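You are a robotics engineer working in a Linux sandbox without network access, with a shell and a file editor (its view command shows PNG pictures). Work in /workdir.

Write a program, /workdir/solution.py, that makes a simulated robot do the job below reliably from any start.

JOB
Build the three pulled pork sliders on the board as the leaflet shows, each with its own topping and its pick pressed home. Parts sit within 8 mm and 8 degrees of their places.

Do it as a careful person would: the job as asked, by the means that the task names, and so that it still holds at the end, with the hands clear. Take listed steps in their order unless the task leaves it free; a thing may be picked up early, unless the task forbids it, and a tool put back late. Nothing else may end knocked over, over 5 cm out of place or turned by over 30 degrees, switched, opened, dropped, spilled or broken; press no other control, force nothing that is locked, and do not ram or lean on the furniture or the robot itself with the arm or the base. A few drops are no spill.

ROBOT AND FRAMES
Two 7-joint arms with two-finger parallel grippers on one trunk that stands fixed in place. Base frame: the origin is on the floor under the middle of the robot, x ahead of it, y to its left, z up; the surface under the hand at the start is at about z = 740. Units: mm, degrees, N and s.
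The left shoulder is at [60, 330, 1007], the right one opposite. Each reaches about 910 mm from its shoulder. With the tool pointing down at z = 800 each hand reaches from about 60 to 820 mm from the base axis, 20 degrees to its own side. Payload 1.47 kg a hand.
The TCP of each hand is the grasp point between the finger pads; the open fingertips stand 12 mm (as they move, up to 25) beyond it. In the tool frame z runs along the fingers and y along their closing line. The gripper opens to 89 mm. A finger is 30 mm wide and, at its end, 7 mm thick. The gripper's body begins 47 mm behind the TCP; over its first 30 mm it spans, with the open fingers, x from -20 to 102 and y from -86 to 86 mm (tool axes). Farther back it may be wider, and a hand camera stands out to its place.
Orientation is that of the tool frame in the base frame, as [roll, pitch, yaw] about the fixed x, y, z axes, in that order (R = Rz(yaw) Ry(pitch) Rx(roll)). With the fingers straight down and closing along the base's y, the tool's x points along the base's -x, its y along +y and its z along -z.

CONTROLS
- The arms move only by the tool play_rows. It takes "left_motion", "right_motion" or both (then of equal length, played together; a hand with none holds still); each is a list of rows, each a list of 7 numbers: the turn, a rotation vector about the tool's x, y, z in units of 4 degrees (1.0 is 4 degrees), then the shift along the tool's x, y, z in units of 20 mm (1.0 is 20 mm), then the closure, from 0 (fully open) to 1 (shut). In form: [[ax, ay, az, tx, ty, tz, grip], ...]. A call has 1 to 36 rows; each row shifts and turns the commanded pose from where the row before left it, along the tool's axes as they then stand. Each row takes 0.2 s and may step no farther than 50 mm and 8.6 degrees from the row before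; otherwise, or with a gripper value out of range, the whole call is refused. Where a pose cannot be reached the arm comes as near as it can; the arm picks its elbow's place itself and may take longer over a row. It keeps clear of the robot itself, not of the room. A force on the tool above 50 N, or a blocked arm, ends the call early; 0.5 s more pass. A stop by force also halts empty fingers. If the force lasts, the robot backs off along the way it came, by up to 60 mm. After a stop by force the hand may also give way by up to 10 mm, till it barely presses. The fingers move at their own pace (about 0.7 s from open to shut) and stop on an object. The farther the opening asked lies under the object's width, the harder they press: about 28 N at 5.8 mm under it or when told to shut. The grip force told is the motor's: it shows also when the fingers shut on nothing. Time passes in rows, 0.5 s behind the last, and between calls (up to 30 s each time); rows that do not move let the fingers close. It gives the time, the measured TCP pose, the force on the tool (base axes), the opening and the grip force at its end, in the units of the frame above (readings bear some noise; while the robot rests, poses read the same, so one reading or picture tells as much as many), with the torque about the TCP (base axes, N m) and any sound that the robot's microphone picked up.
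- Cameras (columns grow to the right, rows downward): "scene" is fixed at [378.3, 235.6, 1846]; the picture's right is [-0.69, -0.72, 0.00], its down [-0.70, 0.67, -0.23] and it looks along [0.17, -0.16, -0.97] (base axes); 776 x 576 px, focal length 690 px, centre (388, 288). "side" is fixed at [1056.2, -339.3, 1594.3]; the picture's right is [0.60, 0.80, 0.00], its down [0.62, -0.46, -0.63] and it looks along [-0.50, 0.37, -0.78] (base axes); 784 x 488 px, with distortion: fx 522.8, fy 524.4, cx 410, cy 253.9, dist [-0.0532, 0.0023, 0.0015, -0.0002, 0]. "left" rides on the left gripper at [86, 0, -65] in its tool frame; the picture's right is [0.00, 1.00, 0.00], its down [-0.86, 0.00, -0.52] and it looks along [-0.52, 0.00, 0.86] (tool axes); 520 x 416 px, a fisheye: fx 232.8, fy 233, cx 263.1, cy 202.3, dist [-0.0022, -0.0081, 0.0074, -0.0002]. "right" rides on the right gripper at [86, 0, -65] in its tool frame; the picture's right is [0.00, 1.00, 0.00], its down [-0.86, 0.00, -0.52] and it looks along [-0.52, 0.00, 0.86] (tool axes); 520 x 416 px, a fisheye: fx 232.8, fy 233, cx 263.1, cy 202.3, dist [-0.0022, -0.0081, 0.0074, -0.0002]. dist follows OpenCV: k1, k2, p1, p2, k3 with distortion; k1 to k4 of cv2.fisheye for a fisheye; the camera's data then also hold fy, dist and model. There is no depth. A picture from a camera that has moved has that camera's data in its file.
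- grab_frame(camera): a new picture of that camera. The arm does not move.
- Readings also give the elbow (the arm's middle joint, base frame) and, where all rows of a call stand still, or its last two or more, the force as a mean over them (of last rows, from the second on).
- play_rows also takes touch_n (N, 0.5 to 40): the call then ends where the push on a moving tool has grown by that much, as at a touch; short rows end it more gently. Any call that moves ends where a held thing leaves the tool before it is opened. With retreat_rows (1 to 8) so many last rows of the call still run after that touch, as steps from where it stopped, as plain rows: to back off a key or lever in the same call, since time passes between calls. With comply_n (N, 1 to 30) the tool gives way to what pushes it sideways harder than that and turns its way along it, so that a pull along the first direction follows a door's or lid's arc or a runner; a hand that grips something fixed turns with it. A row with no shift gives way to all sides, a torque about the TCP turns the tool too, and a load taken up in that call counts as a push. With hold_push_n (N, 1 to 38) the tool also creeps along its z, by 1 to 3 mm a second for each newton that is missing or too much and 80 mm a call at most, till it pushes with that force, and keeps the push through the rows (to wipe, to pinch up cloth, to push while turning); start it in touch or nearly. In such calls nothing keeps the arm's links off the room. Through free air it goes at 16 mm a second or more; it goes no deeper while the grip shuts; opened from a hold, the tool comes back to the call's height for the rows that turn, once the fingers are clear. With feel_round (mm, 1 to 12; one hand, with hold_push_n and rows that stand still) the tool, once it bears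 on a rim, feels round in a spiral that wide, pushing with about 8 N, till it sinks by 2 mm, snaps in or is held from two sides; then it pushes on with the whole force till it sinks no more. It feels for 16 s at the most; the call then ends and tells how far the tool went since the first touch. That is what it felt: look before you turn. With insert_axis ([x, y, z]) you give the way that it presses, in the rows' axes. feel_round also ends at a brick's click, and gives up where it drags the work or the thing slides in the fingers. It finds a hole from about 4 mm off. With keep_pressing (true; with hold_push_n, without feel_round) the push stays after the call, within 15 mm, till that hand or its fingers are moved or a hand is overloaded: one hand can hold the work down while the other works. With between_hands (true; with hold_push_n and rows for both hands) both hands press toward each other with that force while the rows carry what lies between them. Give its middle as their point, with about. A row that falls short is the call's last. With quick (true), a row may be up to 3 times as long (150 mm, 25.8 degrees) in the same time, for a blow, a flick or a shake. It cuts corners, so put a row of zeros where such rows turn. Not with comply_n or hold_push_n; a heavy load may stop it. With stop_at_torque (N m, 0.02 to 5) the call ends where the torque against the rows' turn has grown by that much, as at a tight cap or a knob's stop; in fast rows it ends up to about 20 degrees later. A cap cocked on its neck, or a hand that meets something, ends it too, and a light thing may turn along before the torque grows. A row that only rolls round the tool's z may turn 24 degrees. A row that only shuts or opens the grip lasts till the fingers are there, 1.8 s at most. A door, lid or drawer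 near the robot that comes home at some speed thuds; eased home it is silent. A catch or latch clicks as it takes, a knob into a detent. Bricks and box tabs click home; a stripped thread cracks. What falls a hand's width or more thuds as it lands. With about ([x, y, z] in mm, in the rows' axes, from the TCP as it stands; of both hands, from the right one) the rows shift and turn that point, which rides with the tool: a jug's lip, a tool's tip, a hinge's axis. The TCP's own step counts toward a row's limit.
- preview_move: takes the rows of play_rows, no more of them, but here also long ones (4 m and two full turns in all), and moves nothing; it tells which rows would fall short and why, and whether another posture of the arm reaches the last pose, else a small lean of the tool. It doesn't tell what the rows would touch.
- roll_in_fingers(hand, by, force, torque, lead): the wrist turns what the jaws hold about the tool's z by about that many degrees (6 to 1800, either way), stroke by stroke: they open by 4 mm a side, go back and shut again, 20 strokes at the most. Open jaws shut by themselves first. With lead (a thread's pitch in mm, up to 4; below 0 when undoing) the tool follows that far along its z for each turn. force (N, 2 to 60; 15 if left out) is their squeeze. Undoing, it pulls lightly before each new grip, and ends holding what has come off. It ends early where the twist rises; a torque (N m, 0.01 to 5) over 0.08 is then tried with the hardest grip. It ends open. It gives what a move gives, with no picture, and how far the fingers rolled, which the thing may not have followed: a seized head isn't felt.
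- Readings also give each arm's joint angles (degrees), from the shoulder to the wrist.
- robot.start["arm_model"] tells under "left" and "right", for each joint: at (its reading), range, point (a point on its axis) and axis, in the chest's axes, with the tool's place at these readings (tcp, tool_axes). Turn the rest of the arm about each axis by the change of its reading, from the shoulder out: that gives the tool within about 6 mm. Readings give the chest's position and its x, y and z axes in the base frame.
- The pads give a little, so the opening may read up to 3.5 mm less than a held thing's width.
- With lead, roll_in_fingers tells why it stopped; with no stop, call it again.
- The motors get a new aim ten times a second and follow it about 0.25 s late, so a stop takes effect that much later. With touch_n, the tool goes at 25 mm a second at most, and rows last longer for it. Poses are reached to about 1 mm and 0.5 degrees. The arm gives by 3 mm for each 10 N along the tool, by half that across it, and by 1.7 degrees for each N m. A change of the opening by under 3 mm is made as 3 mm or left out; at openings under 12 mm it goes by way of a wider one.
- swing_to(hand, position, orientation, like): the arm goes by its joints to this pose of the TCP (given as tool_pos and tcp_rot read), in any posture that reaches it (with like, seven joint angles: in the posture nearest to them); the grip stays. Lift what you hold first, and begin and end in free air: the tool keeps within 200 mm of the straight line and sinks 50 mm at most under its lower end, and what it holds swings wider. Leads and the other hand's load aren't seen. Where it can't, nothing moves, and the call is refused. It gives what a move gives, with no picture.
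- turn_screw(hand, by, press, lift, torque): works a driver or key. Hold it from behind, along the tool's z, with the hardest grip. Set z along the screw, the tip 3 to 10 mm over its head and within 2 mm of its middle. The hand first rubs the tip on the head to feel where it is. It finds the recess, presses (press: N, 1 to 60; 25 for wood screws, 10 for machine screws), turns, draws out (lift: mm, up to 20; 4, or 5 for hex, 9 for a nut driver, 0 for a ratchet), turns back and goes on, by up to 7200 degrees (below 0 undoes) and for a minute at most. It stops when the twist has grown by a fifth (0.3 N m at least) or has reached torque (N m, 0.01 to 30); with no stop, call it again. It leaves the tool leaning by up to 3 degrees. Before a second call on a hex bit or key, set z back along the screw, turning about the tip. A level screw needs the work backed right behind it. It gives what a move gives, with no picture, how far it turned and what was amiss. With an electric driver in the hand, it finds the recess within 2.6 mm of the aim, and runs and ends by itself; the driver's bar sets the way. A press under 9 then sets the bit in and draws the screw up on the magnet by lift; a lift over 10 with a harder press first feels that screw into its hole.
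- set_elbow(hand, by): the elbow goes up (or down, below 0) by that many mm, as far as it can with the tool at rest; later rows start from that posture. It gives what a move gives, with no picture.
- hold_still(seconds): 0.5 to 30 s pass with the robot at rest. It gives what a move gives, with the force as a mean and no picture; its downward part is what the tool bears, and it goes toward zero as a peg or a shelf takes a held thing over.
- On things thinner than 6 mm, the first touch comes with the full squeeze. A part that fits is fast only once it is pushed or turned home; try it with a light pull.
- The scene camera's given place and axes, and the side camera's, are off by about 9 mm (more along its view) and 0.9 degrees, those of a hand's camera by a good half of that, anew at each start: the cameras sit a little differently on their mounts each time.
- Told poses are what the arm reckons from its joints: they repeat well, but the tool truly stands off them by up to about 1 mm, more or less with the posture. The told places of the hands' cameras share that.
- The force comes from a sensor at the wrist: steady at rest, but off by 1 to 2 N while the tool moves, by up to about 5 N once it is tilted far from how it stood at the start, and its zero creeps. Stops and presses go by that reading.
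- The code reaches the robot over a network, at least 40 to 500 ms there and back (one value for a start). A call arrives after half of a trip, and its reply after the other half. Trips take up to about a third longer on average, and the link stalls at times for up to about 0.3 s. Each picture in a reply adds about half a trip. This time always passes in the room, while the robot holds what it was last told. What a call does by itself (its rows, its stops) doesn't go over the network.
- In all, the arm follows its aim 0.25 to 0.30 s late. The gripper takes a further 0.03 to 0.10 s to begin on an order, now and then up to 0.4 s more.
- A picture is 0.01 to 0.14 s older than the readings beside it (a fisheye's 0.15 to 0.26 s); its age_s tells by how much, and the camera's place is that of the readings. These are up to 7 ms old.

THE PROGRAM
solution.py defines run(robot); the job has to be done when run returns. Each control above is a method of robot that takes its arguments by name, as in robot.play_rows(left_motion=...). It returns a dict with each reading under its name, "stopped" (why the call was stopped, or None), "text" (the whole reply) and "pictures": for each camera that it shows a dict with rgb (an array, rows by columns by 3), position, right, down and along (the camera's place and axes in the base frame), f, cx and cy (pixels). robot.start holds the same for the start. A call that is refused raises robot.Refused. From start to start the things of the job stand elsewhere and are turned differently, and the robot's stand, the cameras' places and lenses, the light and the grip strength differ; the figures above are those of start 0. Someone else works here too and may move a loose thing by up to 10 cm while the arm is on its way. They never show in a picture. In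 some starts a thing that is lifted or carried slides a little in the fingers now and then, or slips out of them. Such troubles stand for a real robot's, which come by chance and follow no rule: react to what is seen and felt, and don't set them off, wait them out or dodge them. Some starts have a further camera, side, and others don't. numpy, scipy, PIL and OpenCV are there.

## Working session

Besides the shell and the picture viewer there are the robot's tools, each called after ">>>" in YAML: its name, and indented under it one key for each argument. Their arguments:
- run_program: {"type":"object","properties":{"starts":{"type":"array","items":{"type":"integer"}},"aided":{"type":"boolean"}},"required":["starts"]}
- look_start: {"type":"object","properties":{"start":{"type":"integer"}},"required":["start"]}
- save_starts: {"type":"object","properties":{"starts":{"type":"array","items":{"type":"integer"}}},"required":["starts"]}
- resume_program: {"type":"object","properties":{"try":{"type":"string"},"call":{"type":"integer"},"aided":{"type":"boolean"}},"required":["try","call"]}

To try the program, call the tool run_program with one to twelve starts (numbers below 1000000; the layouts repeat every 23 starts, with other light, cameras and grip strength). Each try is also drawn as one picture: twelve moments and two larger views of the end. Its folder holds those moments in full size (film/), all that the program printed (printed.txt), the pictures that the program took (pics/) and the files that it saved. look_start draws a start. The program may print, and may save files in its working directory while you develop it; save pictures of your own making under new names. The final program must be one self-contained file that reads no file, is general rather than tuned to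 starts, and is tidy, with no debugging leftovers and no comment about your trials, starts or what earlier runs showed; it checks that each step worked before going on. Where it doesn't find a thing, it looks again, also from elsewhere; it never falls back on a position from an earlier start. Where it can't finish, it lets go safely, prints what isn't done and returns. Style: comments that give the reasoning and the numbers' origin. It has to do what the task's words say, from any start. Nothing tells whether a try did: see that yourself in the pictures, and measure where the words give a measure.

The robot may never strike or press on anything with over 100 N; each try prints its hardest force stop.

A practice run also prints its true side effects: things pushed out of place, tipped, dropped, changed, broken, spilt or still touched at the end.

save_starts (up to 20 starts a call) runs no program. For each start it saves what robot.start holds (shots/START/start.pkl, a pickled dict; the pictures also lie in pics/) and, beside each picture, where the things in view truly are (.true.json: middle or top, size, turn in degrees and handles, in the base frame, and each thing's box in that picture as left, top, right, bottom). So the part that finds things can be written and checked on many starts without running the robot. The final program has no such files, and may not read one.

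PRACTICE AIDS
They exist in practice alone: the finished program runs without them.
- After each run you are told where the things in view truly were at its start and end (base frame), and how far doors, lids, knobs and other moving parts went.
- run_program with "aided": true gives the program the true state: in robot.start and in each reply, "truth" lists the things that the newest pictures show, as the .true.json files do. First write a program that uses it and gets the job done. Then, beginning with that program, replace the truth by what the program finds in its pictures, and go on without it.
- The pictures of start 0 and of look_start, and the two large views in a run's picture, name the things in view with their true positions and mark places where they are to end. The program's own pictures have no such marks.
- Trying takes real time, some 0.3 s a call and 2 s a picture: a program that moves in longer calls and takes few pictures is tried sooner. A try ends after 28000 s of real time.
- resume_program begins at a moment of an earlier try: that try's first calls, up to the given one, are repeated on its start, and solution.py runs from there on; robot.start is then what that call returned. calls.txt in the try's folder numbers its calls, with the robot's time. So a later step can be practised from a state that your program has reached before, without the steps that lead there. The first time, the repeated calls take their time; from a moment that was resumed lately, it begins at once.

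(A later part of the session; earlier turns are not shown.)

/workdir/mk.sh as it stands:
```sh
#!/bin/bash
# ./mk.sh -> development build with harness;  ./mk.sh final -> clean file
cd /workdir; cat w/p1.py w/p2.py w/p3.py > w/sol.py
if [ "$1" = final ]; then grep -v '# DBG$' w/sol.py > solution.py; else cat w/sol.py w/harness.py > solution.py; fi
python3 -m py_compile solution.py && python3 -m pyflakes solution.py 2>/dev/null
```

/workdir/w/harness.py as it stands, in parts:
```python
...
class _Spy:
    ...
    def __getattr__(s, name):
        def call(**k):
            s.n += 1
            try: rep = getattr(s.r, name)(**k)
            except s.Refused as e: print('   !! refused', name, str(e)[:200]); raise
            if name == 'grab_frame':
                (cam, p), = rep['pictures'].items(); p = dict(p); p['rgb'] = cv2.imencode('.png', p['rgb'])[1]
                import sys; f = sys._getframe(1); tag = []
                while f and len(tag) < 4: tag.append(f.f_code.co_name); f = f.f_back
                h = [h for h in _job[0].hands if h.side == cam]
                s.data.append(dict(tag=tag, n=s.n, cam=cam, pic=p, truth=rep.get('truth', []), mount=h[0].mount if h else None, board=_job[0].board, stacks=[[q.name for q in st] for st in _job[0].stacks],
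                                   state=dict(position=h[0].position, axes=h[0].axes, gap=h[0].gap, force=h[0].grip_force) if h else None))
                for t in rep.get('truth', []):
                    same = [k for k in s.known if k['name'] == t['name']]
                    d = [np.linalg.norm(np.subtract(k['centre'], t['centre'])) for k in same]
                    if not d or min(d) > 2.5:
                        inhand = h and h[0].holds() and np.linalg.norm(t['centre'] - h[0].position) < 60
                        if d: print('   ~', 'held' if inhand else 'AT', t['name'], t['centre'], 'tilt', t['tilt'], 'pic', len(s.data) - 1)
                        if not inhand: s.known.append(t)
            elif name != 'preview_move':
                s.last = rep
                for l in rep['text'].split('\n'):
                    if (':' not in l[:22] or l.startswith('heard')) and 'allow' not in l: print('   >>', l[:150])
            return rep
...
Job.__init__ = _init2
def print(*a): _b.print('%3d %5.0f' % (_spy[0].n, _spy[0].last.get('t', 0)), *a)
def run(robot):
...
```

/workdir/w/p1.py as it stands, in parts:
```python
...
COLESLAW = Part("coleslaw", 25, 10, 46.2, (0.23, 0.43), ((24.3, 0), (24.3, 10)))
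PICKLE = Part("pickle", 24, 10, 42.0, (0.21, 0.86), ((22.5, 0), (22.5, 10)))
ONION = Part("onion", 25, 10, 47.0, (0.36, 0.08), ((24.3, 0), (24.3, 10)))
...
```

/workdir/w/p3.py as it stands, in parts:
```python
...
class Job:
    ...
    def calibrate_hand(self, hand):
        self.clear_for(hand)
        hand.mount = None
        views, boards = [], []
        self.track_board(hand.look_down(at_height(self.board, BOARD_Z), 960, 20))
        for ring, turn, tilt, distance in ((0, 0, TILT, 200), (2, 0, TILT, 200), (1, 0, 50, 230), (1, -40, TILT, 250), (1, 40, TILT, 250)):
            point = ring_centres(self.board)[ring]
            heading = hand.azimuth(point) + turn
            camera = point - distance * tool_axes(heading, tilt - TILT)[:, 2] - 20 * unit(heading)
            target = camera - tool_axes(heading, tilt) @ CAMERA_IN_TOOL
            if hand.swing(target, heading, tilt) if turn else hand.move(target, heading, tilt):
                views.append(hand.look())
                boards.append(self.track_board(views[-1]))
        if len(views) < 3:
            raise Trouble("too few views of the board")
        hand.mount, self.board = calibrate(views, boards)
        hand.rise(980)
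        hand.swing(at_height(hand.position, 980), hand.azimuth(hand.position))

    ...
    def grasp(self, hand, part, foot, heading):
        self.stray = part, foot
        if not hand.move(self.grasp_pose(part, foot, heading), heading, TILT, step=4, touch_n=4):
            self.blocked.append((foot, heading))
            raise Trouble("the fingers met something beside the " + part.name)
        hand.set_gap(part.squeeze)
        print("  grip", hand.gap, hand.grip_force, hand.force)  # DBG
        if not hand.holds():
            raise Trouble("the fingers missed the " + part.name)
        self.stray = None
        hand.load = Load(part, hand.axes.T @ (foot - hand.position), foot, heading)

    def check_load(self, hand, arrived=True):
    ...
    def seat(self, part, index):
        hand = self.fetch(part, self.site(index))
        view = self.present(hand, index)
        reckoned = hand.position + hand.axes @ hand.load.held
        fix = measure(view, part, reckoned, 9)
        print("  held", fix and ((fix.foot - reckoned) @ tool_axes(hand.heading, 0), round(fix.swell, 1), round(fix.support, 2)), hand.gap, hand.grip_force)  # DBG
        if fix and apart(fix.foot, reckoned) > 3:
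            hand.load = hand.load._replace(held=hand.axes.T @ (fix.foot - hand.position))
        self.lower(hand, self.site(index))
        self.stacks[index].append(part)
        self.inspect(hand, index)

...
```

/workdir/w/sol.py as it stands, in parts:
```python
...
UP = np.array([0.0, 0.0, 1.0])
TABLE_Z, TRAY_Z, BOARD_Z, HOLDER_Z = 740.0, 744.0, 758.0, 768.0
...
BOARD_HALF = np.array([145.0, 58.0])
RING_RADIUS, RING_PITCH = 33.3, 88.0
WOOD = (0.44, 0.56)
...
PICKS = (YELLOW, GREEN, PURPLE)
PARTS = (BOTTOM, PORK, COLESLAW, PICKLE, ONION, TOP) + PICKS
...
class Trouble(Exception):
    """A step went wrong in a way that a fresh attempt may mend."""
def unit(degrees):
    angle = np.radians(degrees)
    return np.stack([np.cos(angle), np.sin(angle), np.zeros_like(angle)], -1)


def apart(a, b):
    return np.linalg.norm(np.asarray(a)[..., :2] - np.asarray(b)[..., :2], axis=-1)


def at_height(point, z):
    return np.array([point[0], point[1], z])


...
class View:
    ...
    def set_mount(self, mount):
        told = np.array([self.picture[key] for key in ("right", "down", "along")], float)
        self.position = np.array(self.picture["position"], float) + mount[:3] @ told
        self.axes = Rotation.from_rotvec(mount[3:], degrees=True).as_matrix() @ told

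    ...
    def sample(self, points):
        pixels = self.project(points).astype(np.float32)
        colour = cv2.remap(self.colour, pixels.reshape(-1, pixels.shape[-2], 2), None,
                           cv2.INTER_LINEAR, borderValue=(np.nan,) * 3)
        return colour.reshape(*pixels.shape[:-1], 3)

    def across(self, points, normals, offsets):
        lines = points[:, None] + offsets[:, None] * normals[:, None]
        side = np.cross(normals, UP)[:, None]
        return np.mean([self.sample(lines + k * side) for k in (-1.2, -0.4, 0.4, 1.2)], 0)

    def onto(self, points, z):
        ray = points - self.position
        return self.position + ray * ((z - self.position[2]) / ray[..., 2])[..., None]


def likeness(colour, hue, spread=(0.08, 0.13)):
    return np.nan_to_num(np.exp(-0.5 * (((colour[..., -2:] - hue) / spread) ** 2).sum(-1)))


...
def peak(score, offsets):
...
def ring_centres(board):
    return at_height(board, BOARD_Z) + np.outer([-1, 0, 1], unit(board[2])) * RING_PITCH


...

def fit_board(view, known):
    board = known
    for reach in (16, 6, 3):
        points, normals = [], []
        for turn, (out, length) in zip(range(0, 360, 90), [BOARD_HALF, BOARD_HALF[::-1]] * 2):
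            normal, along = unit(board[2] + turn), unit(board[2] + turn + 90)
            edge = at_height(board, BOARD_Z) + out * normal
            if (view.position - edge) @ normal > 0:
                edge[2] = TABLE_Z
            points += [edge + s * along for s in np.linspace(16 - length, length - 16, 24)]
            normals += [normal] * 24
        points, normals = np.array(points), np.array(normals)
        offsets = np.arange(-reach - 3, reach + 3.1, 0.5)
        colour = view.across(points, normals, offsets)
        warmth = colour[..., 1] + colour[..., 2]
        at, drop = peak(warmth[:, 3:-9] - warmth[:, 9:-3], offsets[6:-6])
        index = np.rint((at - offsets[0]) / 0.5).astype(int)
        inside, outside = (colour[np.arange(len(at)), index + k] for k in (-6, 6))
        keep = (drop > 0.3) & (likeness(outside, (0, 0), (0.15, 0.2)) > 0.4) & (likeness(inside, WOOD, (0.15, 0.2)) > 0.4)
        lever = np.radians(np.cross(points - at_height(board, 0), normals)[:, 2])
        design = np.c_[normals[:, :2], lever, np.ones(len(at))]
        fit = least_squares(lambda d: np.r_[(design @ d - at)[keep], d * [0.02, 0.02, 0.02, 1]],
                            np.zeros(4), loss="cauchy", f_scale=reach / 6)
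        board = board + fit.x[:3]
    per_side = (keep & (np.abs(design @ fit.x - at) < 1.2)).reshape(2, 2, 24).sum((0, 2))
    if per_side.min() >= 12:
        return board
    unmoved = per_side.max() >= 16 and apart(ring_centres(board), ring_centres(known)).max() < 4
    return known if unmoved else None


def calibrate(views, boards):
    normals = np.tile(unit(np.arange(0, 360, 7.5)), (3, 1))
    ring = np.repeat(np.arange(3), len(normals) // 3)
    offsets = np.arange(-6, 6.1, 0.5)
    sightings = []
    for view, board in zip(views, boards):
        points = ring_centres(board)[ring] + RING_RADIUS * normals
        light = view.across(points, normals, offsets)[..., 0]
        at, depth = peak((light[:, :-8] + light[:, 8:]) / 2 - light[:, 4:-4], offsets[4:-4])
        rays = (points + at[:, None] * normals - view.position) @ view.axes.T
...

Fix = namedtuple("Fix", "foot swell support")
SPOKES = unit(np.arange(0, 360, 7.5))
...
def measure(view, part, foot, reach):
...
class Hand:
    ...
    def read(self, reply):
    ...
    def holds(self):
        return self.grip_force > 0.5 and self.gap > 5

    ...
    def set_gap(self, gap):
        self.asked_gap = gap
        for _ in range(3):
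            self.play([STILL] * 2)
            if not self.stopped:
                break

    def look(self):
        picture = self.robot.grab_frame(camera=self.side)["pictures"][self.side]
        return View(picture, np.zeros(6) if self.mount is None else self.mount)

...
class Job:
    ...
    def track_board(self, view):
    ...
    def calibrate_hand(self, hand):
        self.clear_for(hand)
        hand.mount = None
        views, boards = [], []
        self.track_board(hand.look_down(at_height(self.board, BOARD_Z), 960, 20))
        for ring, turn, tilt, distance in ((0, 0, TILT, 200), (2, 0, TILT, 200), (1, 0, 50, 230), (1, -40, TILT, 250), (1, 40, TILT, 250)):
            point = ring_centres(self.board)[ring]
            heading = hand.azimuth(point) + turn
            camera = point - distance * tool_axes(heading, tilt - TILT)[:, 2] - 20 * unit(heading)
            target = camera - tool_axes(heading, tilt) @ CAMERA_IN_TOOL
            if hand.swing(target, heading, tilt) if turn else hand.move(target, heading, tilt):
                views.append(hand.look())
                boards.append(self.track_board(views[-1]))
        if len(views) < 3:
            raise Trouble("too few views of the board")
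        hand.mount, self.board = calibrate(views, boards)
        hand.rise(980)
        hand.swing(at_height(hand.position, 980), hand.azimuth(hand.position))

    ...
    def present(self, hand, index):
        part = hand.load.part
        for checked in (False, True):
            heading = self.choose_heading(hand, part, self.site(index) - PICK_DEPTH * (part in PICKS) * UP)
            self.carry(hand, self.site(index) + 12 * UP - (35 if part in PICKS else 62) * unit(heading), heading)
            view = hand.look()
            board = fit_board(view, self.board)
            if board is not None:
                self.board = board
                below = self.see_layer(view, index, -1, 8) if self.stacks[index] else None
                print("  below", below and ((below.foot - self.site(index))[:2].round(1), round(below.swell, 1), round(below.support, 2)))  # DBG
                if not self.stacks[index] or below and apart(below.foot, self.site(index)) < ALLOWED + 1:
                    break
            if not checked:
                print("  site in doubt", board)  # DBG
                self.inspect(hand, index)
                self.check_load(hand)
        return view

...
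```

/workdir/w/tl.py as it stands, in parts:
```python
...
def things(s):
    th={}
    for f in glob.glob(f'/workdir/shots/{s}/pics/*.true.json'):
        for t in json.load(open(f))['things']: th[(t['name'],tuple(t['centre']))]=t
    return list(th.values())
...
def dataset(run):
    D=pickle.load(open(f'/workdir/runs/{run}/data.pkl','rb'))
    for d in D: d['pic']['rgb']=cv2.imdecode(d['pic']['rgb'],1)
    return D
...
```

```bash
cd /workdir; python3 - <<'E'
s=open('w/p1.py').read()
a=s.index("def fit_board("); b=s.index("Fix = namedtuple")
s=s[:a]+'''def fit_board(view, known):
    board, scale = known, 1.0
    for reach in (20, 8, 4):
        points, normals = [], []
        for turn, (out, length) in zip(range(0, 360, 90), [BOARD_HALF, BOARD_HALF[::-1]] * 2):
            normal, along = unit(board[2] + turn), unit(board[2] + turn + 90)
            edge = at_height(board, BOARD_Z) + scale * out * normal
            if (view.position - edge) @ normal > 0:
                edge[2] = TABLE_Z
            points += [edge + s * along for s in np.linspace(16 - length, length - 16, 24)]
            normals += [normal] * 24
        points, normals = np.array(points), np.array(normals)
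        offsets = np.arange(-reach - 3, reach + 3.1, 0.5)
        colour = view.across(points, normals, offsets)
        warmth = colour[..., 1] + colour[..., 2]
        at, drop = peak(warmth[:, 3:-9] - warmth[:, 9:-3], offsets[6:-6])
        index = np.rint((at - offsets[0]) / 0.5).astype(int)
        inside, outside = (colour[np.arange(len(at)), index + k] for k in (-6, 6))
        keep = (drop > 0.3) & (likeness(outside, (0, 0), (0.15, 0.2)) > 0.4) & (likeness(inside, WOOD, (0.15, 0.2)) > 0.4)
        arms = points - at_height(board, 0)
        design = np.c_[normals[:, :2], np.radians(np.cross(arms, normals)[:, 2]), (arms * normals).sum(1) / 100]
        fit = least_squares(lambda d: np.r_[(design @ d - at)[keep], d * [0.02, 0.02, 0.02, 0.2]],
                            np.zeros(4), loss="soft_l1" if reach > 8 else "cauchy", f_scale=reach / 6)
        board, scale = board + fit.x[:3], scale + fit.x[3] / 100
    ends, sides = (keep & (np.abs(design @ fit.x - at) < 1.5)).reshape(2, 2, 24).sum((0, 2))
    if min(ends, sides) >= 12 and abs(scale - 1) < 0.1:
        return board
    unmoved = sides >= 16 and apart(ring_centres(board), ring_centres(known)).max() < 4
    return known if unmoved else None


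def calibrate(views, boards):
    normals = np.tile(unit(np.arange(0, 360, 7.5)), (3, 1))
    ring = np.repeat(np.arange(3), len(normals) // 3)
    prior = np.array([0.4, 0.4, 0.4, 4, 4, 4])
    solution = np.r_[np.zeros(6), boards[-1]]
    for reach in (12, 5):
        offsets = np.arange(-reach, reach + 0.1, 0.5)
        sightings = []
        for view, board in zip(views, boards):
            points = ring_centres(board)[ring] + RING_RADIUS * normals
            light = view.across(points, normals, offsets)[..., 0]
            at, depth = peak(np.minimum(light[:, :-8], light[:, 8:]) - light[:, 4:-4], offsets[4:-4])
            rays = (points + at[:, None] * normals - view.position) @ view.axes.T
            on_wood = (depth > 0.05) & (likeness(view.sample(points - 6 * normals), WOOD, (0.15, 0.2)) > 0.4)
            sightings.append((view, rays[on_wood], ring[on_wood]))

        def misses(unknown):
            out = []
            for view, rays, which in sightings:
                view.set_mount(unknown[:6])
                points = view.onto(view.position + rays @ view.axes, BOARD_Z)
                out.append(apart(points, ring_centres(unknown[6:])[which]) - RING_RADIUS)
            return np.concatenate(out)

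        solution = least_squares(lambda u: np.r_[misses(u), u[:6] * prior], solution, loss="soft_l1").x
        miss = np.abs(misses(solution))
        boards = [solution[6:]] * len(views)
    if len(miss) < 60 * len(views) or np.percentile(miss, 90) > 1.5:
        raise Trouble("the board's rings do not agree between the pictures")
    print("  calibrated", len(miss), np.percentile(miss, [50, 90]).round(2).tolist(), solution.round(2).tolist())  # DBG
    return solution[:6], solution[6:]


'''+s[b:]
open('w/p1.py','w').write(s)
s=open('w/p3.py').read()
s=s.replace('''                views.append(hand.look())
                boards.append(self.track_board(views[-1]))
''','''                view = hand.look()
                board = fit_board(view, self.board)
                if board is not None:
                    views.append(view)
                    boards.append(board)
''')
open('w/p3.py','w').write(s)
E
./mk.sh; cat > w/t7.py <<'E'
import sys; sys.path.insert(0,'/workdir/w')
from tl import *
from sol import *
import os
for run in sorted(os.listdir('/workdir/runs')):
    if run[:3] not in sys.argv[1:]: continue
    D=dataset(run)[:80]; b=[t for t in things(int(run.split('start')[1])%23) if 'board' in t['name']][0]; B=np.array([*b['centre'][:2],b['yaw']]); rng=np.random.default_rng(0)
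    print(run,B)
    for cam in ('right','left'):
        C=[d for d in D if d['cam']==cam and 'calibrate_hand' in d['tag']][:6]
        if not C: continue
        V=[View(d['pic']) for d in C]; B0=fit_board(V[0],B+rng.uniform(-1,1,3)*[12,12,2]); F=[fit_board(v,B0) for v in V[1:]]
        print('  ',cam,B0-B,[None if f is None else (f-B).round().tolist() for f in F])
        try: calibrate([v for v,f in zip(V[1:],F) if f is not None],[f for f in F if f is not None])
        except Exception as e: print('FAIL',e)
    E=[]
    for d in D:
        if d['mount'] is not None and ('present' in d['tag'] or 'look_at_site' in d['tag']):
            k=B+[1,1,0]; f=fit_board(View(d['pic'],d['mount']),k); E.append([np.nan]*3 if f is None else f-B)
    if E: E=np.array(E); print('   track',len(E),np.isnan(E[:,0]).sum(),np.nanmean(E,0),np.nanstd(E,0),np.nanmax(np.abs(E),0))
E
python3 w/t7.py 012 013
```

```text
012_start1 [443.  39.  40.]
   right [-2.6 -0.5 -0.6] [[-3.0, -1.0, -0.0], [-2.0, -1.0, -0.0], [-3.0, -1.0, -0.0], [-2.0, 2.0, -0.0], [-2.0, -2.0, -0.0]]
  calibrated 712 [0.22, 0.56] [-1.92, -2.1, 2.79, -0.04, -0.87, 0.35, 443.3, 39.12, 40.0]
   left [ 3.  -3.6 -0.3] [[4.0, -1.0, -0.0], [0.0, -5.0, -0.0], [3.0, -4.0, -0.0], [2.0, -4.0, -0.0], [4.0, -1.0, -0.0]]
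  calibrated 703 [0.23, 0.56] [1.31, 1.65, -3.74, 0.43, 0.3, 0.01, 444.03, 37.85, 39.8]
   track 33 0 [ 0.3 -0.6 -0.1] [0.4 0.7 0.1] [1.  1.8 0.3]
012_start3 [521. -33. -31.]
   right [-1.7 -4.8  0.7] [[-1.0, -4.0, 1.0], [-4.0, -5.0, 1.0], [-2.0, -6.0, 1.0], [-6.0, -3.0, 1.0], [0.0, -4.0, 1.0]]
  calibrated 685 [0.29, 1.07] [-2.65, -3.06, 0.7, -0.04, 0.2, -0.4, 519.46, -33.24, -30.52]
   left [-1.1  3.8  1. ] [[-2.0, 5.0, 1.0], [-0.0, 2.0, 1.0], [-0.0, 4.0, 1.0], [1.0, 4.0, 1.0], [-4.0, 2.0, 1.0]]
  calibrated 717 [0.25, 1.07] [2.84, -1.29, -1.27, -0.29, 0.31, -0.51, 521.28, -32.94, -30.41]
   track 14 1 [-1.2  0.   0.4] [1.2 1.  0.1] [2.7 2.1 0.6]
012_start4 [ 615.   73. -169.]
   right [4.7 0.1 0.7] [[7.0, -0.0, 1.0], [3.0, -0.0, 1.0], [5.0, -0.0, 1.0], [3.0, -2.0, 1.0], [4.0, 1.0, 1.0]]
  calibrated 698 [0.15, 0.51] [-1.67, 2.57, -4.13, 0.04, 0.06, -0.31, 616.87, 73.23, -168.53]
   left [ 0.2 -1.7  0.9] [[-2.0, -2.0, 1.0], [0.0, -0.0, 1.0], [-1.0, -1.0, 1.0], [-3.0, -2.0, 1.0], [2.0, -1.0, 1.0]]
  calibrated 697 [0.12, 0.34] [-0.1, -1.67, 3.87, 0.62, 0.53, -0.48, 614.02, 73.84, -168.55]
   track 33 0 [0.1 0.4 0.4] [1.6 0.5 0.1] [3.1 1.2 0.5]
013_start10 [558.  47.  56.]
   right [-2.1  4.3 -0.6] [[-0.0, 5.0, -1.0], [-3.0, 2.0, -1.0], [-1.0, 5.0, -1.0], [1.0, 4.0, -1.0], [-4.0, 2.0, -1.0]]
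  calibrated 701 [0.16, 0.55] [2.72, 2.01, -4.73, -0.01, -0.27, 0.01, 558.01, 47.08, 55.48]
   left [ 3.5 -3.5 -0.4] [[1.0, -6.0, -0.0], [3.0, -1.0, -0.0], [4.0, -4.0, -0.0], [-1.0, -5.0, -0.0], [5.0, 0.0, -0.0]]
  calibrated 717 [0.14, 0.43] [-2.0, 2.19, 8.05, 0.48, 0.15, -0.16, 558.15, 48.3, 55.5]
   track 33 0 [-0.3  0.6 -0.6] [0.5 1.  0.1] [1.2 2.6 0.7]
013_start11 [ 542.   42. -150.]
   right [-1.6 -1.2  0. ] [[-3.0, -3.0, 0.0], [-2.0, -2.0, 0.0], [-2.0, -1.0, 0.0], [-3.0, 1.0, 0.0], [1.0, -3.0, 0.0]]
  calibrated 704 [0.26, 0.78] [-0.64, -5.74, 3.61, 0.34, -0.11, -0.11, 542.64, 42.83, -149.99]
   left [ 3.6  3.6 -0.1] [[6.0, 7.0, -0.0], [4.0, 4.0, -0.0], [6.0, 6.0, -0.0], [4.0, 4.0, -0.0], [6.0, 6.0, -0.0]]
  calibrated 654 [0.15, 0.42] [4.17, -5.0, -8.59, 0.16, -0.06, 0.24, 547.63, 39.84, -149.75]
013_start12 [ 559.  111. -156.]
   right [-4.   7.   0.5] [[-1.0, 8.0, 1.0], [-4.0, 7.0, 1.0], [0.0, 8.0, 1.0], [-4.0, 6.0, 1.0], [-1.0, 9.0, 1.0]]
  calibrated 668 [0.17, 0.58] [-0.57, 0.32, -9.37, 0.41, -0.02, -0.21, 553.47, 117.23, -155.58]
013_start13 [ 517.   80. -162.]
   right [-2.7 -0.2 -1.1] [[3.0, 1.0, -1.0], [-3.0, 0.0, -1.0], [3.0, 2.0, -1.0], [-3.0, -1.0, -1.0], [3.0, 2.0, -1.0]]
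  calibrated 658 [0.15, 0.44] [-1.26, 1.16, -11.26, -0.23, 0.02, -0.02, 514.29, 81.9, -163.0]
013_start3 [521. -33. -31.]
   right [-1.8 -5.   0.8] [[-2.0, -4.0, 1.0], [-3.0, -6.0, 1.0], [-2.0, -5.0, 1.0], [-5.0, -3.0, 1.0], [0.0, -4.0, 1.0]]
  calibrated 687 [0.13, 0.47] [-3.02, -3.64, 0.14, 0.16, 0.11, -0.43, 519.42, -33.26, -30.58]
   left [-0.8  4.2  0.7] [[-2.0, 6.0, 1.0], [0.0, 3.0, 1.0], [0.0, 5.0, 1.0], [2.0, 4.0, 1.0], [-3.0, 2.0, 1.0]]
  calibrated 715 [0.3, 0.93] [3.3, -1.99, -1.75, -0.29, 0.33, -0.24, 522.15, -33.22, -30.13]
   track 33 0 [-0.7 -0.2  0.5] [1.2 0.7 0.3] [2.9 2.1 0.9]
013_start5 [584.  -6. -54.]
   right [-2.8  1.9  0.8] [[-4.0, 3.0, 1.0], [-2.0, -0.0, 1.0], [-2.0, 1.0, 1.0], [-2.0, 3.0, 1.0], [-2.0, -0.0, 1.0]]
  calibrated 704 [0.14, 0.41] [1.3, -0.71, -3.92, -0.07, -0.04, -0.36, 583.64, -5.12, -53.58]
   left [ 2.6 -5.2  0.7] [[2.0, -2.0, 1.0], [3.0, -5.0, 1.0], [4.0, -4.0, 1.0], [-1.0, -4.0, 1.0], [5.0, -3.0, 1.0]]
  calibrated 691 [0.26, 0.67] [0.54, 2.34, -4.59, 0.45, 0.76, 0.12, 584.3, -5.12, -53.15]
   track 33 1 [-0.4  0.7  0.6] [0.4 0.7 0.2] [1.8 2.4 0.9]
013_start6 [572. -55. 151.]
   right [-8.7 -2.6  0.5] [[-5.0, -4.0, 0.0], [-11.0, 0.0, 0.0], [-9.0, -2.0, 1.0], [-8.0, 4.0, 1.0], [-3.0, -7.0, 0.0]]
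  calibrated 698 [0.11, 0.32] [-0.74, -6.02, 6.01, -0.67, -0.32, -0.03, 572.68, -53.85, 151.57]
   left [ 0.6 -1.   0.4] [[1.0, -3.0, 0.0], [-1.0, -0.0, 0.0], [-0.0, -1.0, 0.0], [-1.0, -1.0, 0.0], [1.0, -1.0, 0.0]]
  calibrated 709 [0.11, 0.31] [-1.56, -0.34, 6.13, 0.23, -0.09, 0.23, 571.73, -54.92, 151.58]
   track 33 0 [0.2 0.7 0.5] [0.7 0.6 0.1] [1.7 1.7 0.6]
013_start7 [ 537.    4. -133.]
   right [-1.1 -1.6  0.3] [[2.0, 0.0, 0.0], [-1.0, -2.0, 0.0], [1.0, -0.0, 0.0], [-1.0, -2.0, 0.0], [1.0, -0.0, 0.0]]
  calibrated 685 [0.13, 0.34] [0.72, 0.27, -8.23, 0.25, -0.25, -0.41, 536.16, -0.3, -132.96]
013_start8 [505.  75.  31.]
   right [-4.9 -5.6  0.1] [[-7.0, -7.0, 0.0], [-3.0, -5.0, 0.0], [-6.0, -6.0, 0.0], [-7.0, -0.0, 0.0], [0.0, -8.0, 0.0]]
  calibrated 712 [0.13, 0.37] [-0.85, -8.67, 5.51, 0.09, -0.16, -0.19, 505.81, 74.98, 30.98]
   left [-3.5  4.9  0.1] [[-1.0, 6.0, 0.0], [-6.0, 3.0, 0.0], [-4.0, 4.0, 0.0], [-1.0, 5.0, 0.0], [-7.0, 3.0, 0.0]]
  calibrated 685 [0.15, 0.39] [0.67, -2.53, -7.09, -0.22, -0.08, -0.06, 504.71, 76.28, 31.14]
013_start9 [656.  12. -93.]
   right [ 8.9  4.  -0.4] [[7.0, 6.0, -0.0], [8.0, 1.0, -0.0], [8.0, 4.0, -1.0], [9.0, -2.0, -0.0], [4.0, 8.0, -1.0]]
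  calibrated 683 [0.08, 0.28] [0.75, 5.61, -2.85, 0.61, 0.21, 0.2, 656.93, 12.01, -93.18]
   left [-1.1  3.1 -0.2] [[-1.0, 2.0, -0.0], [-1.0, 4.0, -0.0], [-1.0, 4.0, -0.0], [2.0, 4.0, -0.0], [-3.0, 0.0, -0.0]]
  calibrated 711 [0.13, 0.43] [0.86, -3.67, 2.0, -0.06, -0.19, -0.26, 657.51, 11.35, -93.39]
   track 33 0 [ 1.1 -0.3 -0.3] [0.3 0.6 0.1] [1.8 1.7 0.5]
```

```bash
cd /workdir; sed -i 's/if len(views) < 3:/if len(views) < 4:/' w/p3.py; sed -i 's/np.percentile(miss, 90) > 1.5:/np.median(miss) > 0.7:/' w/p1.py; ./mk.sh; sed -e 's/np.float64//g; s/array//g' runs/013_start3/printed.txt | awk '$1>=200 && $1<=275' | cut -c1-140; echo; sed -e 's/np.float64//g; s/array//g' runs/013_start6/printed.txt | awk '$1>=190 && $1<=232' | cut -c1-140; cat runs/013_start*/printed.txt runs/012_start*/printed.txt | sed -e 's/np.float64//g; s/array//g' | grep ' held (' | awk '{$1="";$2="";print}' | tr -d '[](),' | awk '{printf "%5.1f %5.1f  sw %4.1f sup %.2f gap %s F %s\n",$2,$3,$5,$6,$7,$8}' | awk '($1*$1+$2*$2>9)'
```

```text
202   301    ~ AT bun top [596.0, -77.0, 815.0] tilt 0 pic 52
202   301   inspect 2 bun top [-2.   0.4] swell -0.4 support 1.00
207   307   found bun top [659.  311.3 745.4] on 744.0 miss 0.4 swell 0.3 support 1.00
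209   313   grip 49.6 17.9 [ 0.2 -0.1  0.5]
210   314    >> stopped in row 2 (left hand): the held thing left the tool; the commanded pose is now the measured one
210   314 Setback: the bun top slipped out of the fingers
215   319    ~ AT bun top [659.0, 306.0, 757.0] tilt 0 pic 55
218   322   found bun top [660.2 306.  747.3] on 744.0 miss 0.5 swell 0.0 support 1.00
220   326   grip 50.3 2.3 [ 0.1 -0.4  1.2]
222   331    ~ held bun top [473.0, 3.0, 822.0] tilt 4 pic 57
222   331   below (([-1.4,  1.3]), (1.0), (1.0))
222   331   held (([3. , 3.5, 0. ]), (-2.7), (0.75)) 50.3 1.8
229   339    ~ AT bun top [520.0, -31.0, 815.0] tilt 0 pic 58
229   339   inspect 1 bun top [-1.8  0.6] swell -0.5 support 0.98
234   346   found bun top [681.  392.9 745.9] on 744.0 miss 0.2 swell 0.1 support 1.00
236   350   grip 51.7 3.0 [ 0.1 -0.1  1.2]
238   356    ~ held bun top [396.0, 50.0, 826.0] tilt 0 pic 61
238   356   below (([-2.8, -0.9]), (0.1), (0.98))
238   356   held (([2.2, 2.7, 0. ]), (-2.0), (0.77)) 51.3 2.1
245   364    ~ AT bun top [444.0, 13.0, 815.0] tilt 0 pic 62
245   364   inspect 0 bun top [-1.4  0. ] swell -0.2 support 1.00
250   370   found purple pick [776.9  60.  752.5] on 747.0 miss 0.5 swell 0.3 support 1.00
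252   375   grip 13.6 27.9 [0.4 0.4 0.3]
255   380    ~ held purple pick [570.0, -58.0, 872.0] tilt 2 pic 65
255   380   below (([-2.4,  0.8]), (-0.3), (0.98))
258   385    >> stopped in row 13 (left hand): the force on the tool changed by as much as was asked; the commanded pose now lies on the row
258   385   poke [596.1 -78.1 829. ] 0 0 [-0.3  0.   0.7] [ 0.  -0.1  1. ]
262   392    >> stopped in row 12 (left hand): the force on the tool changed by as much as was asked; the commanded pose now lies on the row
262   392   poke [596.1 -78.1 829. ] 3 0 [0.7 0.3 0.9] [0.  0.  1.4]
266   399   poke [596.1 -78.1 829. ] -3 0 [0.4 0.4 9.8] [0. 0. 0.]
275   410    >> heard: snap
275   410   pressed snap [0.1 0.  9.2] 0.0 [ 0.   0.1 21.9]

191   297    ~ AT coleslaw portion [495.0, -13.0, 797.0] tilt 0 pic 50
191   297   inspect 0 coleslaw [ 0.5 -0.2] swell 0.2 support 1.00
197   307   found bun top [613.  188.9 745.7] on 744.0 miss 0.1 swell 0.2 support 1.00
199   312   grip 50.8 3.0 [ 0.  -0.2  1.1]
201   316    ~ held bun top [601.0, -60.0, 828.0] tilt 0 pic 53
201   316   below (([ 0.2, -1.9]), (-0.1), (1.0))
201   316   held (([-0.3, -3.6,  0. ]), (0.2), (0.62)) 50.8 2.7
208   324    ~ AT bun top [648.0, -101.0, 815.0] tilt 0 pic 54
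208   324   inspect 2 bun top [-2.2 -4. ] swell -0.5 support 1.00
208   324 Setback: the bun top of slider 3 is not in its place
214   337   found bun top [648.2 -99.6 805.3] on 802.0 miss 0.3 swell 0.8 support 0.96
216   342   grip 51.2 2.4 [0.  0.5 1.7]
218   343    ~ held bun top [593.0, -119.0, 827.0] tilt 0 pic 57
218   343   below (([ 0.1, -1.9]), (0.0), (1.0))
218   343   held (([ 2.3, -0.2,  0. ]), (-2.1), (0.77)) 51.2 2.4
225   352    ~ AT bun top [651.0, -96.0, 815.0] tilt 0 pic 58
225   352   inspect 2 bun top [1.  1.5] swell -0.3 support 1.00
231   362   found bun top [641.6 269.  745.3] on 744.0 miss 0.3 swell 0.3 support 1.00
 -0.4   3.3  sw -2.0 sup 0.98 gap 51.3 F 2.3
  1.0   4.2  sw -2.2 sup 0.90 gap 51.3 F 2.8
 -0.1   3.8  sw -2.1 sup 0.96 gap 50.7 F 2.7
  1.2   3.1  sw -2.1 sup 0.83 gap 50.7 F 3.2
  3.0   3.5  sw -2.7 sup 0.75 gap 50.3 F 1.8
  2.2   2.7  sw -2.0 sup 0.77 gap 51.3 F 2.1
  0.4   3.1  sw -2.4 sup 0.92 gap 50.4 F 3.7
 -0.3  -3.6  sw  0.2 sup 0.62 gap 50.8 F 2.7
  3.0   1.0  sw -2.3 sup 0.75 gap 50.8 F 2.4
  2.4   1.9  sw -2.0 sup 0.75 gap 50.8 F 2.5
```

```bash
cd /workdir; sed -n '205,211p' runs/013_start3/calls.txt; cat > solution.py <<'E'
import numpy as np
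def run(robot):
    def go(gaps):
        r=robot.play_rows(left_motion=[[0]*6+[1-g/89] for g in gaps])
        return '%.1f/%.1f%s'%(r['left_finger_gap'],r['left_finger_force'],'!' if r['stopped'] else '')
    for name,seq in (('one',[[50,50]]),('steps',[[60,60],[56.5,56.5],[53,53],[50,50]]),('rows',[[60,60,56.5,56.5,53,53,50,50]]),('two',[[58,58],[50,50]])):
        for k in range(6):
            out=[go(s) for s in seq]+[go([50]) for _ in range(3)]
            print(name,*out,'| open',go([72,72]))
E
```

```text
205 305.6 s play_rows
206 306.9 s play_rows
207 307.0 s grab_frame
208 310.5 s play_rows
209 312.6 s play_rows
210 313.6 s play_rows
211 314.8 s play_rows
```

>>> resume_program:
  try: "013_start3"
  call: 208
  aided: true

```text
start 3: the program ran to its end; ended at 467 s after 144 calls; force stops 0; side effects: none; picture: runs/014_start3/film.png
truly, at the start (base frame, mm): slider board middle [521.0, -33.0, 749.0], turned -31.0 degrees; bun bottom middle [590.0, 417.0, 752.0], turned -105.0 degrees; pulled pork portion middle [736.0, -242.0, 753.0], turned -91.0 degrees; coleslaw portion middle [591.0, -305.0, 749.0], turned -95.0 degrees; bun top middle [680.0, 393.0, 757.0], turned -105.0 degrees; bun bottom middle [568.0, 335.0, 752.0], turned -105.0 degrees; pulled pork portion middle [735.0, -327.0, 753.0], turned -91.0 degrees; pickle slice middle [585.0, -382.0, 749.0], turned -95.0 degrees; bun top middle [658.0, 311.0, 757.0], turned -105.0 degrees; bun bottom middle [545.0, 253.0, 752.0], turned -105.0 degrees; pulled pork portion middle [734.0, -412.0, 753.0], turned -91.0 degrees; onion slice middle [597.0, -227.0, 749.0], turned -95.0 degrees; bun top middle [636.0, 229.0, 757.0], turned -105.0 degrees; yellow pick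 middle [778.0, 17.0, 777.0], turned -87.0 degrees; green pick middle [781.0, -28.0, 777.0], turned -87.0 degrees; purple pick middle [776.0, 62.0, 777.0], turned -87.0 degrees
truly, at the end (base frame, mm): slider board middle [521.0, -33.0, 749.0], turned -31.0 degrees; bun bottom middle [445.0, 13.0, 766.0], turned -156.0 degrees; pulled pork portion middle [596.0, -78.0, 783.0], turned -74.0 degrees; coleslaw portion middle [443.0, 12.0, 797.0], turned -56.0 degrees; bun top middle [681.0, 393.0, 757.0], turned -105.0 degrees; bun bottom middle [520.0, -32.0, 766.0], turned -144.0 degrees; pulled pork portion middle [520.0, -33.0, 783.0], turned -60.0 degrees; pickle slice middle [520.0, -32.0, 797.0], turned -56.0 degrees; bun top middle [671.0, 307.0, 757.0], turned -102.0 degrees; bun bottom middle [597.0, -78.0, 766.0], turned -136.0 degrees; pulled pork portion middle [444.0, 12.0, 783.0], turned -42.0 degrees; onion slice middle [595.0, -78.0, 797.0], turned -81.0 degrees; bun top middle [596.0, -77.0, 815.0], turned -135.0 degrees; yellow pick middle [778.0, 17.0, 777.0], turned -87.0 degrees; green pick middle [781.0, -28.0, 777.0], turned -87.0 degrees; purple pick middle [776.0, 62.0, 777.0], turned -87.0 degrees
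one 50.0/16.4 53.0/1.5! 50.3/2.6 50.7/1.8 | open 71.7/0.0
one 50.7/2.4 50.7/2.5 50.7/2.1 50.7/1.4 | open 71.7/0.1
one 50.3/1.9 50.7/2.4 50.7/1.7 50.7/2.5 | open 71.7/0.0
one 50.3/2.2 50.3/1.5 50.3/2.7 50.3/1.5 | open 72.4/0.0
one 50.7/2.6 50.3/2.7 50.3/1.6 50.3/2.2 | open 72.4/0.0
one 51.3/2.0 51.3/1.3 51.3/1.5 51.3/2.2 | open 72.1/0.1
steps 59.8/0.0 56.1/0.3 53.7/1.8 50.3/2.2 50.3/2.2 50.3/1.8 50.3/2.7 | open 72.4/0.2
steps 60.5/0.0 56.4/0.0 53.7/1.5! 50.3/2.6 50.3/2.4 50.3/2.2 50.3/1.7 | open 72.1/0.1
steps 59.8/0.0 56.1/0.0 53.7/0.8! 50.3/2.3 50.3/2.3 50.3/1.8 50.3/2.5 | open 72.1/0.0
steps 59.8/0.1 56.4/0.1 53.0/1.5! 50.7/1.9 50.7/2.1 50.7/1.7 50.7/2.2 | open 71.7/0.1
steps 59.5/0.0 56.8/0.1 53.7/1.2 50.7/2.2 50.7/2.3 50.7/1.9 50.7/2.2 | open 71.7/0.0
steps 59.5/0.1 56.8/0.0 53.0/1.0 50.7/2.2 50.7/1.9 50.7/2.6 51.3/1.7 | open 72.1/0.0
rows 50.7/2.0 50.7/1.8 50.7/1.9 50.7/2.0 | open 71.7/0.0
rows 50.3/1.8 50.3/2.1 50.3/2.2 50.3/2.1 | open 72.4/0.1
rows 50.3/2.6 50.3/2.4 50.3/2.2 50.3/2.4 | open 72.1/0.0
rows 51.3/1.8 51.3/1.7 51.3/2.2 51.3/2.2 | open 72.1/0.1
rows 50.7/1.7 50.7/1.7 50.7/2.3 50.7/2.0 | open 71.7/0.0
rows 50.7/1.7 50.7/2.0 50.7/1.5 50.7/1.7 | open 71.7/0.0
two 57.5/0.1 50.3/2.3 50.3/2.6 50.3/2.5 50.3/2.1 | open 72.4/0.1
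two 58.5/0.1 51.3/2.1 51.3/1.9 51.3/2.0 51.3/2.0 | open 72.1/0.0
two 58.1/0.1 50.7/2.0 50.7/1.9 50.7/2.2 50.7/1.8 | open 71.7/0.0
two 57.5/0.0 50.3/2.1 50.3/1.2 50.3/2.4 50.3/1.8 | open 72.4/0.0
two 58.5/0.1 51.3/1.9 51.3/3.8! 50.7/1.6 50.7/2.0 | open 71.7/0.0
two 57.5/0.1 50.3/2.3 50.3/1.9 50.3/2.2 50.3/2.0 | open 72.4/0.0
```

```bash
cd /workdir; cat > gr.sh <<'E'
#!/bin/bash
cat $(for r in "$@"; do ls runs/${r}_*/printed.txt; done) | awk '/ found /{n=$4" "($5~/^\[/?"":$5)} / grip /{a[n]=a[n]" "$4"/"$5} END{for(k in a)print k":"a[k]}' | grep -v 'pick '
E
chmod +x gr.sh; ./gr.sh 012 013
```

```text
pickle : 42.5/1.9 42.5/2.2 42.5/1.9 42.8/1.8 42.5/1.6 42.5/1.5 42.8/1.0 42.4/1.5
pulled pork: 52.8/4.4 52.8/3.4 52.4/2.4 52.4/2.5 52.7/3.8 52.7/2.9 52.7/2.1 52.8/4.0 52.8/2.7 52.4/2.8 52.4/3.7 52.7/3.5 52.4/2.1 52.4/3.4 52.7/3.8 52.7/2.8 52.6/3.1 52.9/3.8 52.9/3.4 52.8/3.8 52.8/3.0 52.4/2.4 52.8/3.5 52.4/2.3 52.8/2.8
onion : 48.4/2.7 47.9/3.1 48.4/1.9 47.9/2.6 47.9/2.9 47.9/3.1 48.4/2.1 48.0/3.0
bun top: 50.8/3.4 50.8/3.3 50.8/2.3 50.8/2.8 50.8/3.0 50.8/3.4 50.4/2.6 50.7/3.2 50.7/3.0 50.7/2.2 50.7/2.8 49.6/17.9 50.3/2.3 51.7/3.0 50.4/2.6 51.1/4.4 51.1/3.7 50.8/3.0 51.2/2.4 50.4/2.6 51.6/2.8 50.9/2.3 51.1/2.4 50.9/2.2
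green pick: 14.1/28.5 14.1/27.7 13.9/28.1 13.9/27.8 14.0/27.7 14.0/28.1 13.9/22.8
bun bottom: 51.7/3.1 51.3/2.2 51.3/2.7 51.3/3.5 51.3/2.4 52.0/2.3 51.3/2.9 51.7/2.9 51.3/2.7 51.3/2.3 51.3/2.1 51.3/3.5 51.3/3.2 51.3/3.2 51.3/3.0 51.3/3.4 51.1/2.5 51.1/2.9 51.1/3.0 51.6/2.7 51.2/2.6 51.2/2.9 51.1/2.3 51.6/2.8 51.1/2.2
purple pick: 13.6/27.9 14.1/27.8 13.9/28.0 13.6/27.9 13.7/28.2 14.0/27.7 13.9/23.0
yellow pick: 14.1/27.7 14.1/27.8 13.6/28.1 13.6/28.7 14.0/27.5 14.0/27.9 13.9/22.5
coleslaw : 48.0/3.3 48.0/3.0 47.6/2.6 47.9/3.5 47.9/4.0 47.6/3.5 47.5/3.6
```

```bash
cd /workdir; cat > w/t9.py <<'E'
import sys; sys.path.insert(0,'/workdir/w')
from tl import *
from sol import *
import os
for run in sorted(os.listdir('/workdir/runs')):
    if run[:3] not in sys.argv[1:] or not os.path.exists(f'/workdir/runs/{run}/data.pkl'): continue
    D=dataset(run)
    for cam in ('left','right'):
        rows=[];tr=[];err=[]
        for d in D:
            if d['cam']!=cam or 'present' not in d['tag'][:2]: continue
            pos,ax=d['state']['position'],d['state']['axes']
            t=min(d['truth'],key=lambda t:np.linalg.norm(t['centre']-pos)); p=next(p for p in PARTS if t['name'].startswith(p.name))
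            h=np.degrees(np.arctan2(ax[0,1],-ax[1,1])); A=np.array([unit(h),ax[:,1],UP]); foot=np.array(t['centre'])-p.height/2*UP
            tr.append((A@(foot-pos))[1])
            if p in PICKS: continue
            f=measure(View(d['pic'],d['mount']),p,foot,9)
            if f: err.append([*(A@(f.foot-foot))[:2],f.support,PARTS.index(p)])
        if err: err=np.array(err); print(run,cam,'true lat %.1f sd %.1f'%(np.mean(tr),np.std(tr)),'| err ahead',err[:,0],'lat',err[:,1],'sup',(err[:,2]*10).round().astype(int))
E
python3 w/t9.py 012 013
```

```text
012_start1 left true lat -0.1 sd 0.4 | err ahead [1.5 1.6 1.9 2.5 3.2 2.6] lat [0.2 0.6 0.1 0.5 0.7 1.1] sup [10  9  9  8  8  8]
012_start1 right true lat -0.1 sd 0.4 | err ahead [ 0.1  0.  -0.3  0.2 -0.  -0.2] lat [-0.1  0.3 -0.9 -0.3 -1.  -0.8] sup [ 8  8  9 10  7 10]
012_start3 left true lat 2.1 sd 0.1 | err ahead [-0.1  0.3 -0.4] lat [0.2 0.  0.5] sup [ 9  9 10]
012_start3 right true lat 0.3 sd 0.4 | err ahead [ 0.4  0.1 -0.6 -1.4] lat [-0.4 -0.3 -0.   0.2] sup [9 9 8 9]
012_start4 left true lat -0.3 sd 0.2 | err ahead [-1.2 -1.9 -0.6 -0.5 -0.6 -0.2] lat [ 0.4  0.5  0.5  0.1  0.3 -0.3] sup [10 10  9  8  8  8]
012_start4 right true lat -0.5 sd 0.3 | err ahead [2.4 2.4 2.4 2.2 1.9 1.5] lat [1.4 1.  0.7 0.5 0.3 0.3] sup [ 8  9  9 10  8 10]
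013_start10 left true lat 0.7 sd 0.3 | err ahead [-0.5 -0.2  0.   0.4  1.   0. ] lat [-1.  -1.3 -1.4 -0.9 -1.4 -0.9] sup [8 8 8 8 7 7]
013_start10 right true lat 0.2 sd 0.3 | err ahead [ 0.4  0.7  0.5  0.8  1.2 -0. ] lat [-1.  -0.9 -0.7 -0.8 -0.5 -1.2] sup [ 8  8  9  9  8 10]
013_start3 left true lat 1.9 sd 0.6 | err ahead [0.6 0.9 0.5 1.4 1.4 1.8] lat [1.  1.4 1.5 0.5 1.9 1.4] sup [10  9 10  8  8  8]
013_start3 right true lat 0.4 sd 0.3 | err ahead [ 0.2 -0.2  0.6 -0.7  1.   0.2] lat [-0.9 -0.2 -0.6 -0.2 -0.2 -0.5] sup [ 8  8  8  9  9 10]
013_start5 left true lat 0.4 sd 0.4 | err ahead [-0.4 -0.5  0.2 -0.7 -0.5  1. ] lat [0.3 0.8 0.6 1.1 1.1 0.4] sup [ 9 10  8  9  9  8]
013_start5 right true lat 0.7 sd 0.2 | err ahead [1.9 1.6 2.1 0.3 1.4 1.3] lat [-0.4 -0.6 -0.3 -0.9 -1.1 -0.5] sup [ 8  8  9  9  9 10]
013_start6 left true lat -0.1 sd 0.4 | err ahead [-0.6 -0.4 -0.3  0.3  0.2  0.1] lat [-0.3  0.2  0.6  0.3  0.8  0.8] sup [9 9 9 7 8 8]
013_start6 right true lat 0.4 sd 0.4 | err ahead [2.3 1.1 1.4 1.2 2.1 1.5 1.2] lat [-0.2  0.5  1.  -0.4  0.2  0.3  0.2] sup [ 7  8  8  9  9 10  8]
013_start9 left true lat 0.3 sd 0.4 | err ahead [0.7 0.4 1.  1.5 1.4 2.7] lat [-0.3  0.3  0.  -0.2  0.4 -0.3] sup [10  9 10  8  8  8]
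013_start9 right true lat -0.1 sd 0.6 | err ahead [ 1.7 -1.  -0.1  0.9  1.8  0.7] lat [0.6 0.1 0.6 0.6 1.4 0.8] sup [ 8  7  8  9  9 10]
```

```bash
cd /workdir; python3 - <<'E'
s=open('w/p3.py').read()
s=s.replace("if fix and apart(fix.foot, reckoned) > 3:","if fix and fix.support > 0.7 and apart(fix.foot, reckoned) > 3:")
s=s.replace('''        hand.set_gap(part.squeeze)
''','''        hand.set_gap(part.squeeze)
        for _ in range(3):
            if hand.holds() and (part in PICKS or hand.grip_force < 6):
                break
            print("  settling", hand.gap, hand.grip_force)  # DBG
            hand.set_gap(part.squeeze)
''')
open('w/p3.py','w').write(s)
s=open('w/p1.py').read()
s=s.replace("24, 10, 42.0,","24, 10, 41.0,")
open('w/p1.py','w').write(s)
s=open('w/harness.py').read()
s=s.replace("print('   >>', l[:150])","print('   >>', l[:75], *[(rep[h + '_finger_gap'], rep[h + '_finger_force'], rep[h + '_tool_pos']) for h in ('left', 'right') if h + '_motion' in k and 'stopped' in l])")
s=s.replace("def print(*a): _b.print('%3d %5.0f' % (_spy[0].n, _spy[0].last.get('t', 0)), *a)","def print(*a): _b.print('%3d %5.0f' % (_spy[0].n, _spy[0].last.get('t', 0)), *[str(x).replace('np.float64', '').replace('array', '') for x in a])")
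open('w/harness.py','w').write(s)
E
./mk.sh
```

```text
(no output)
```

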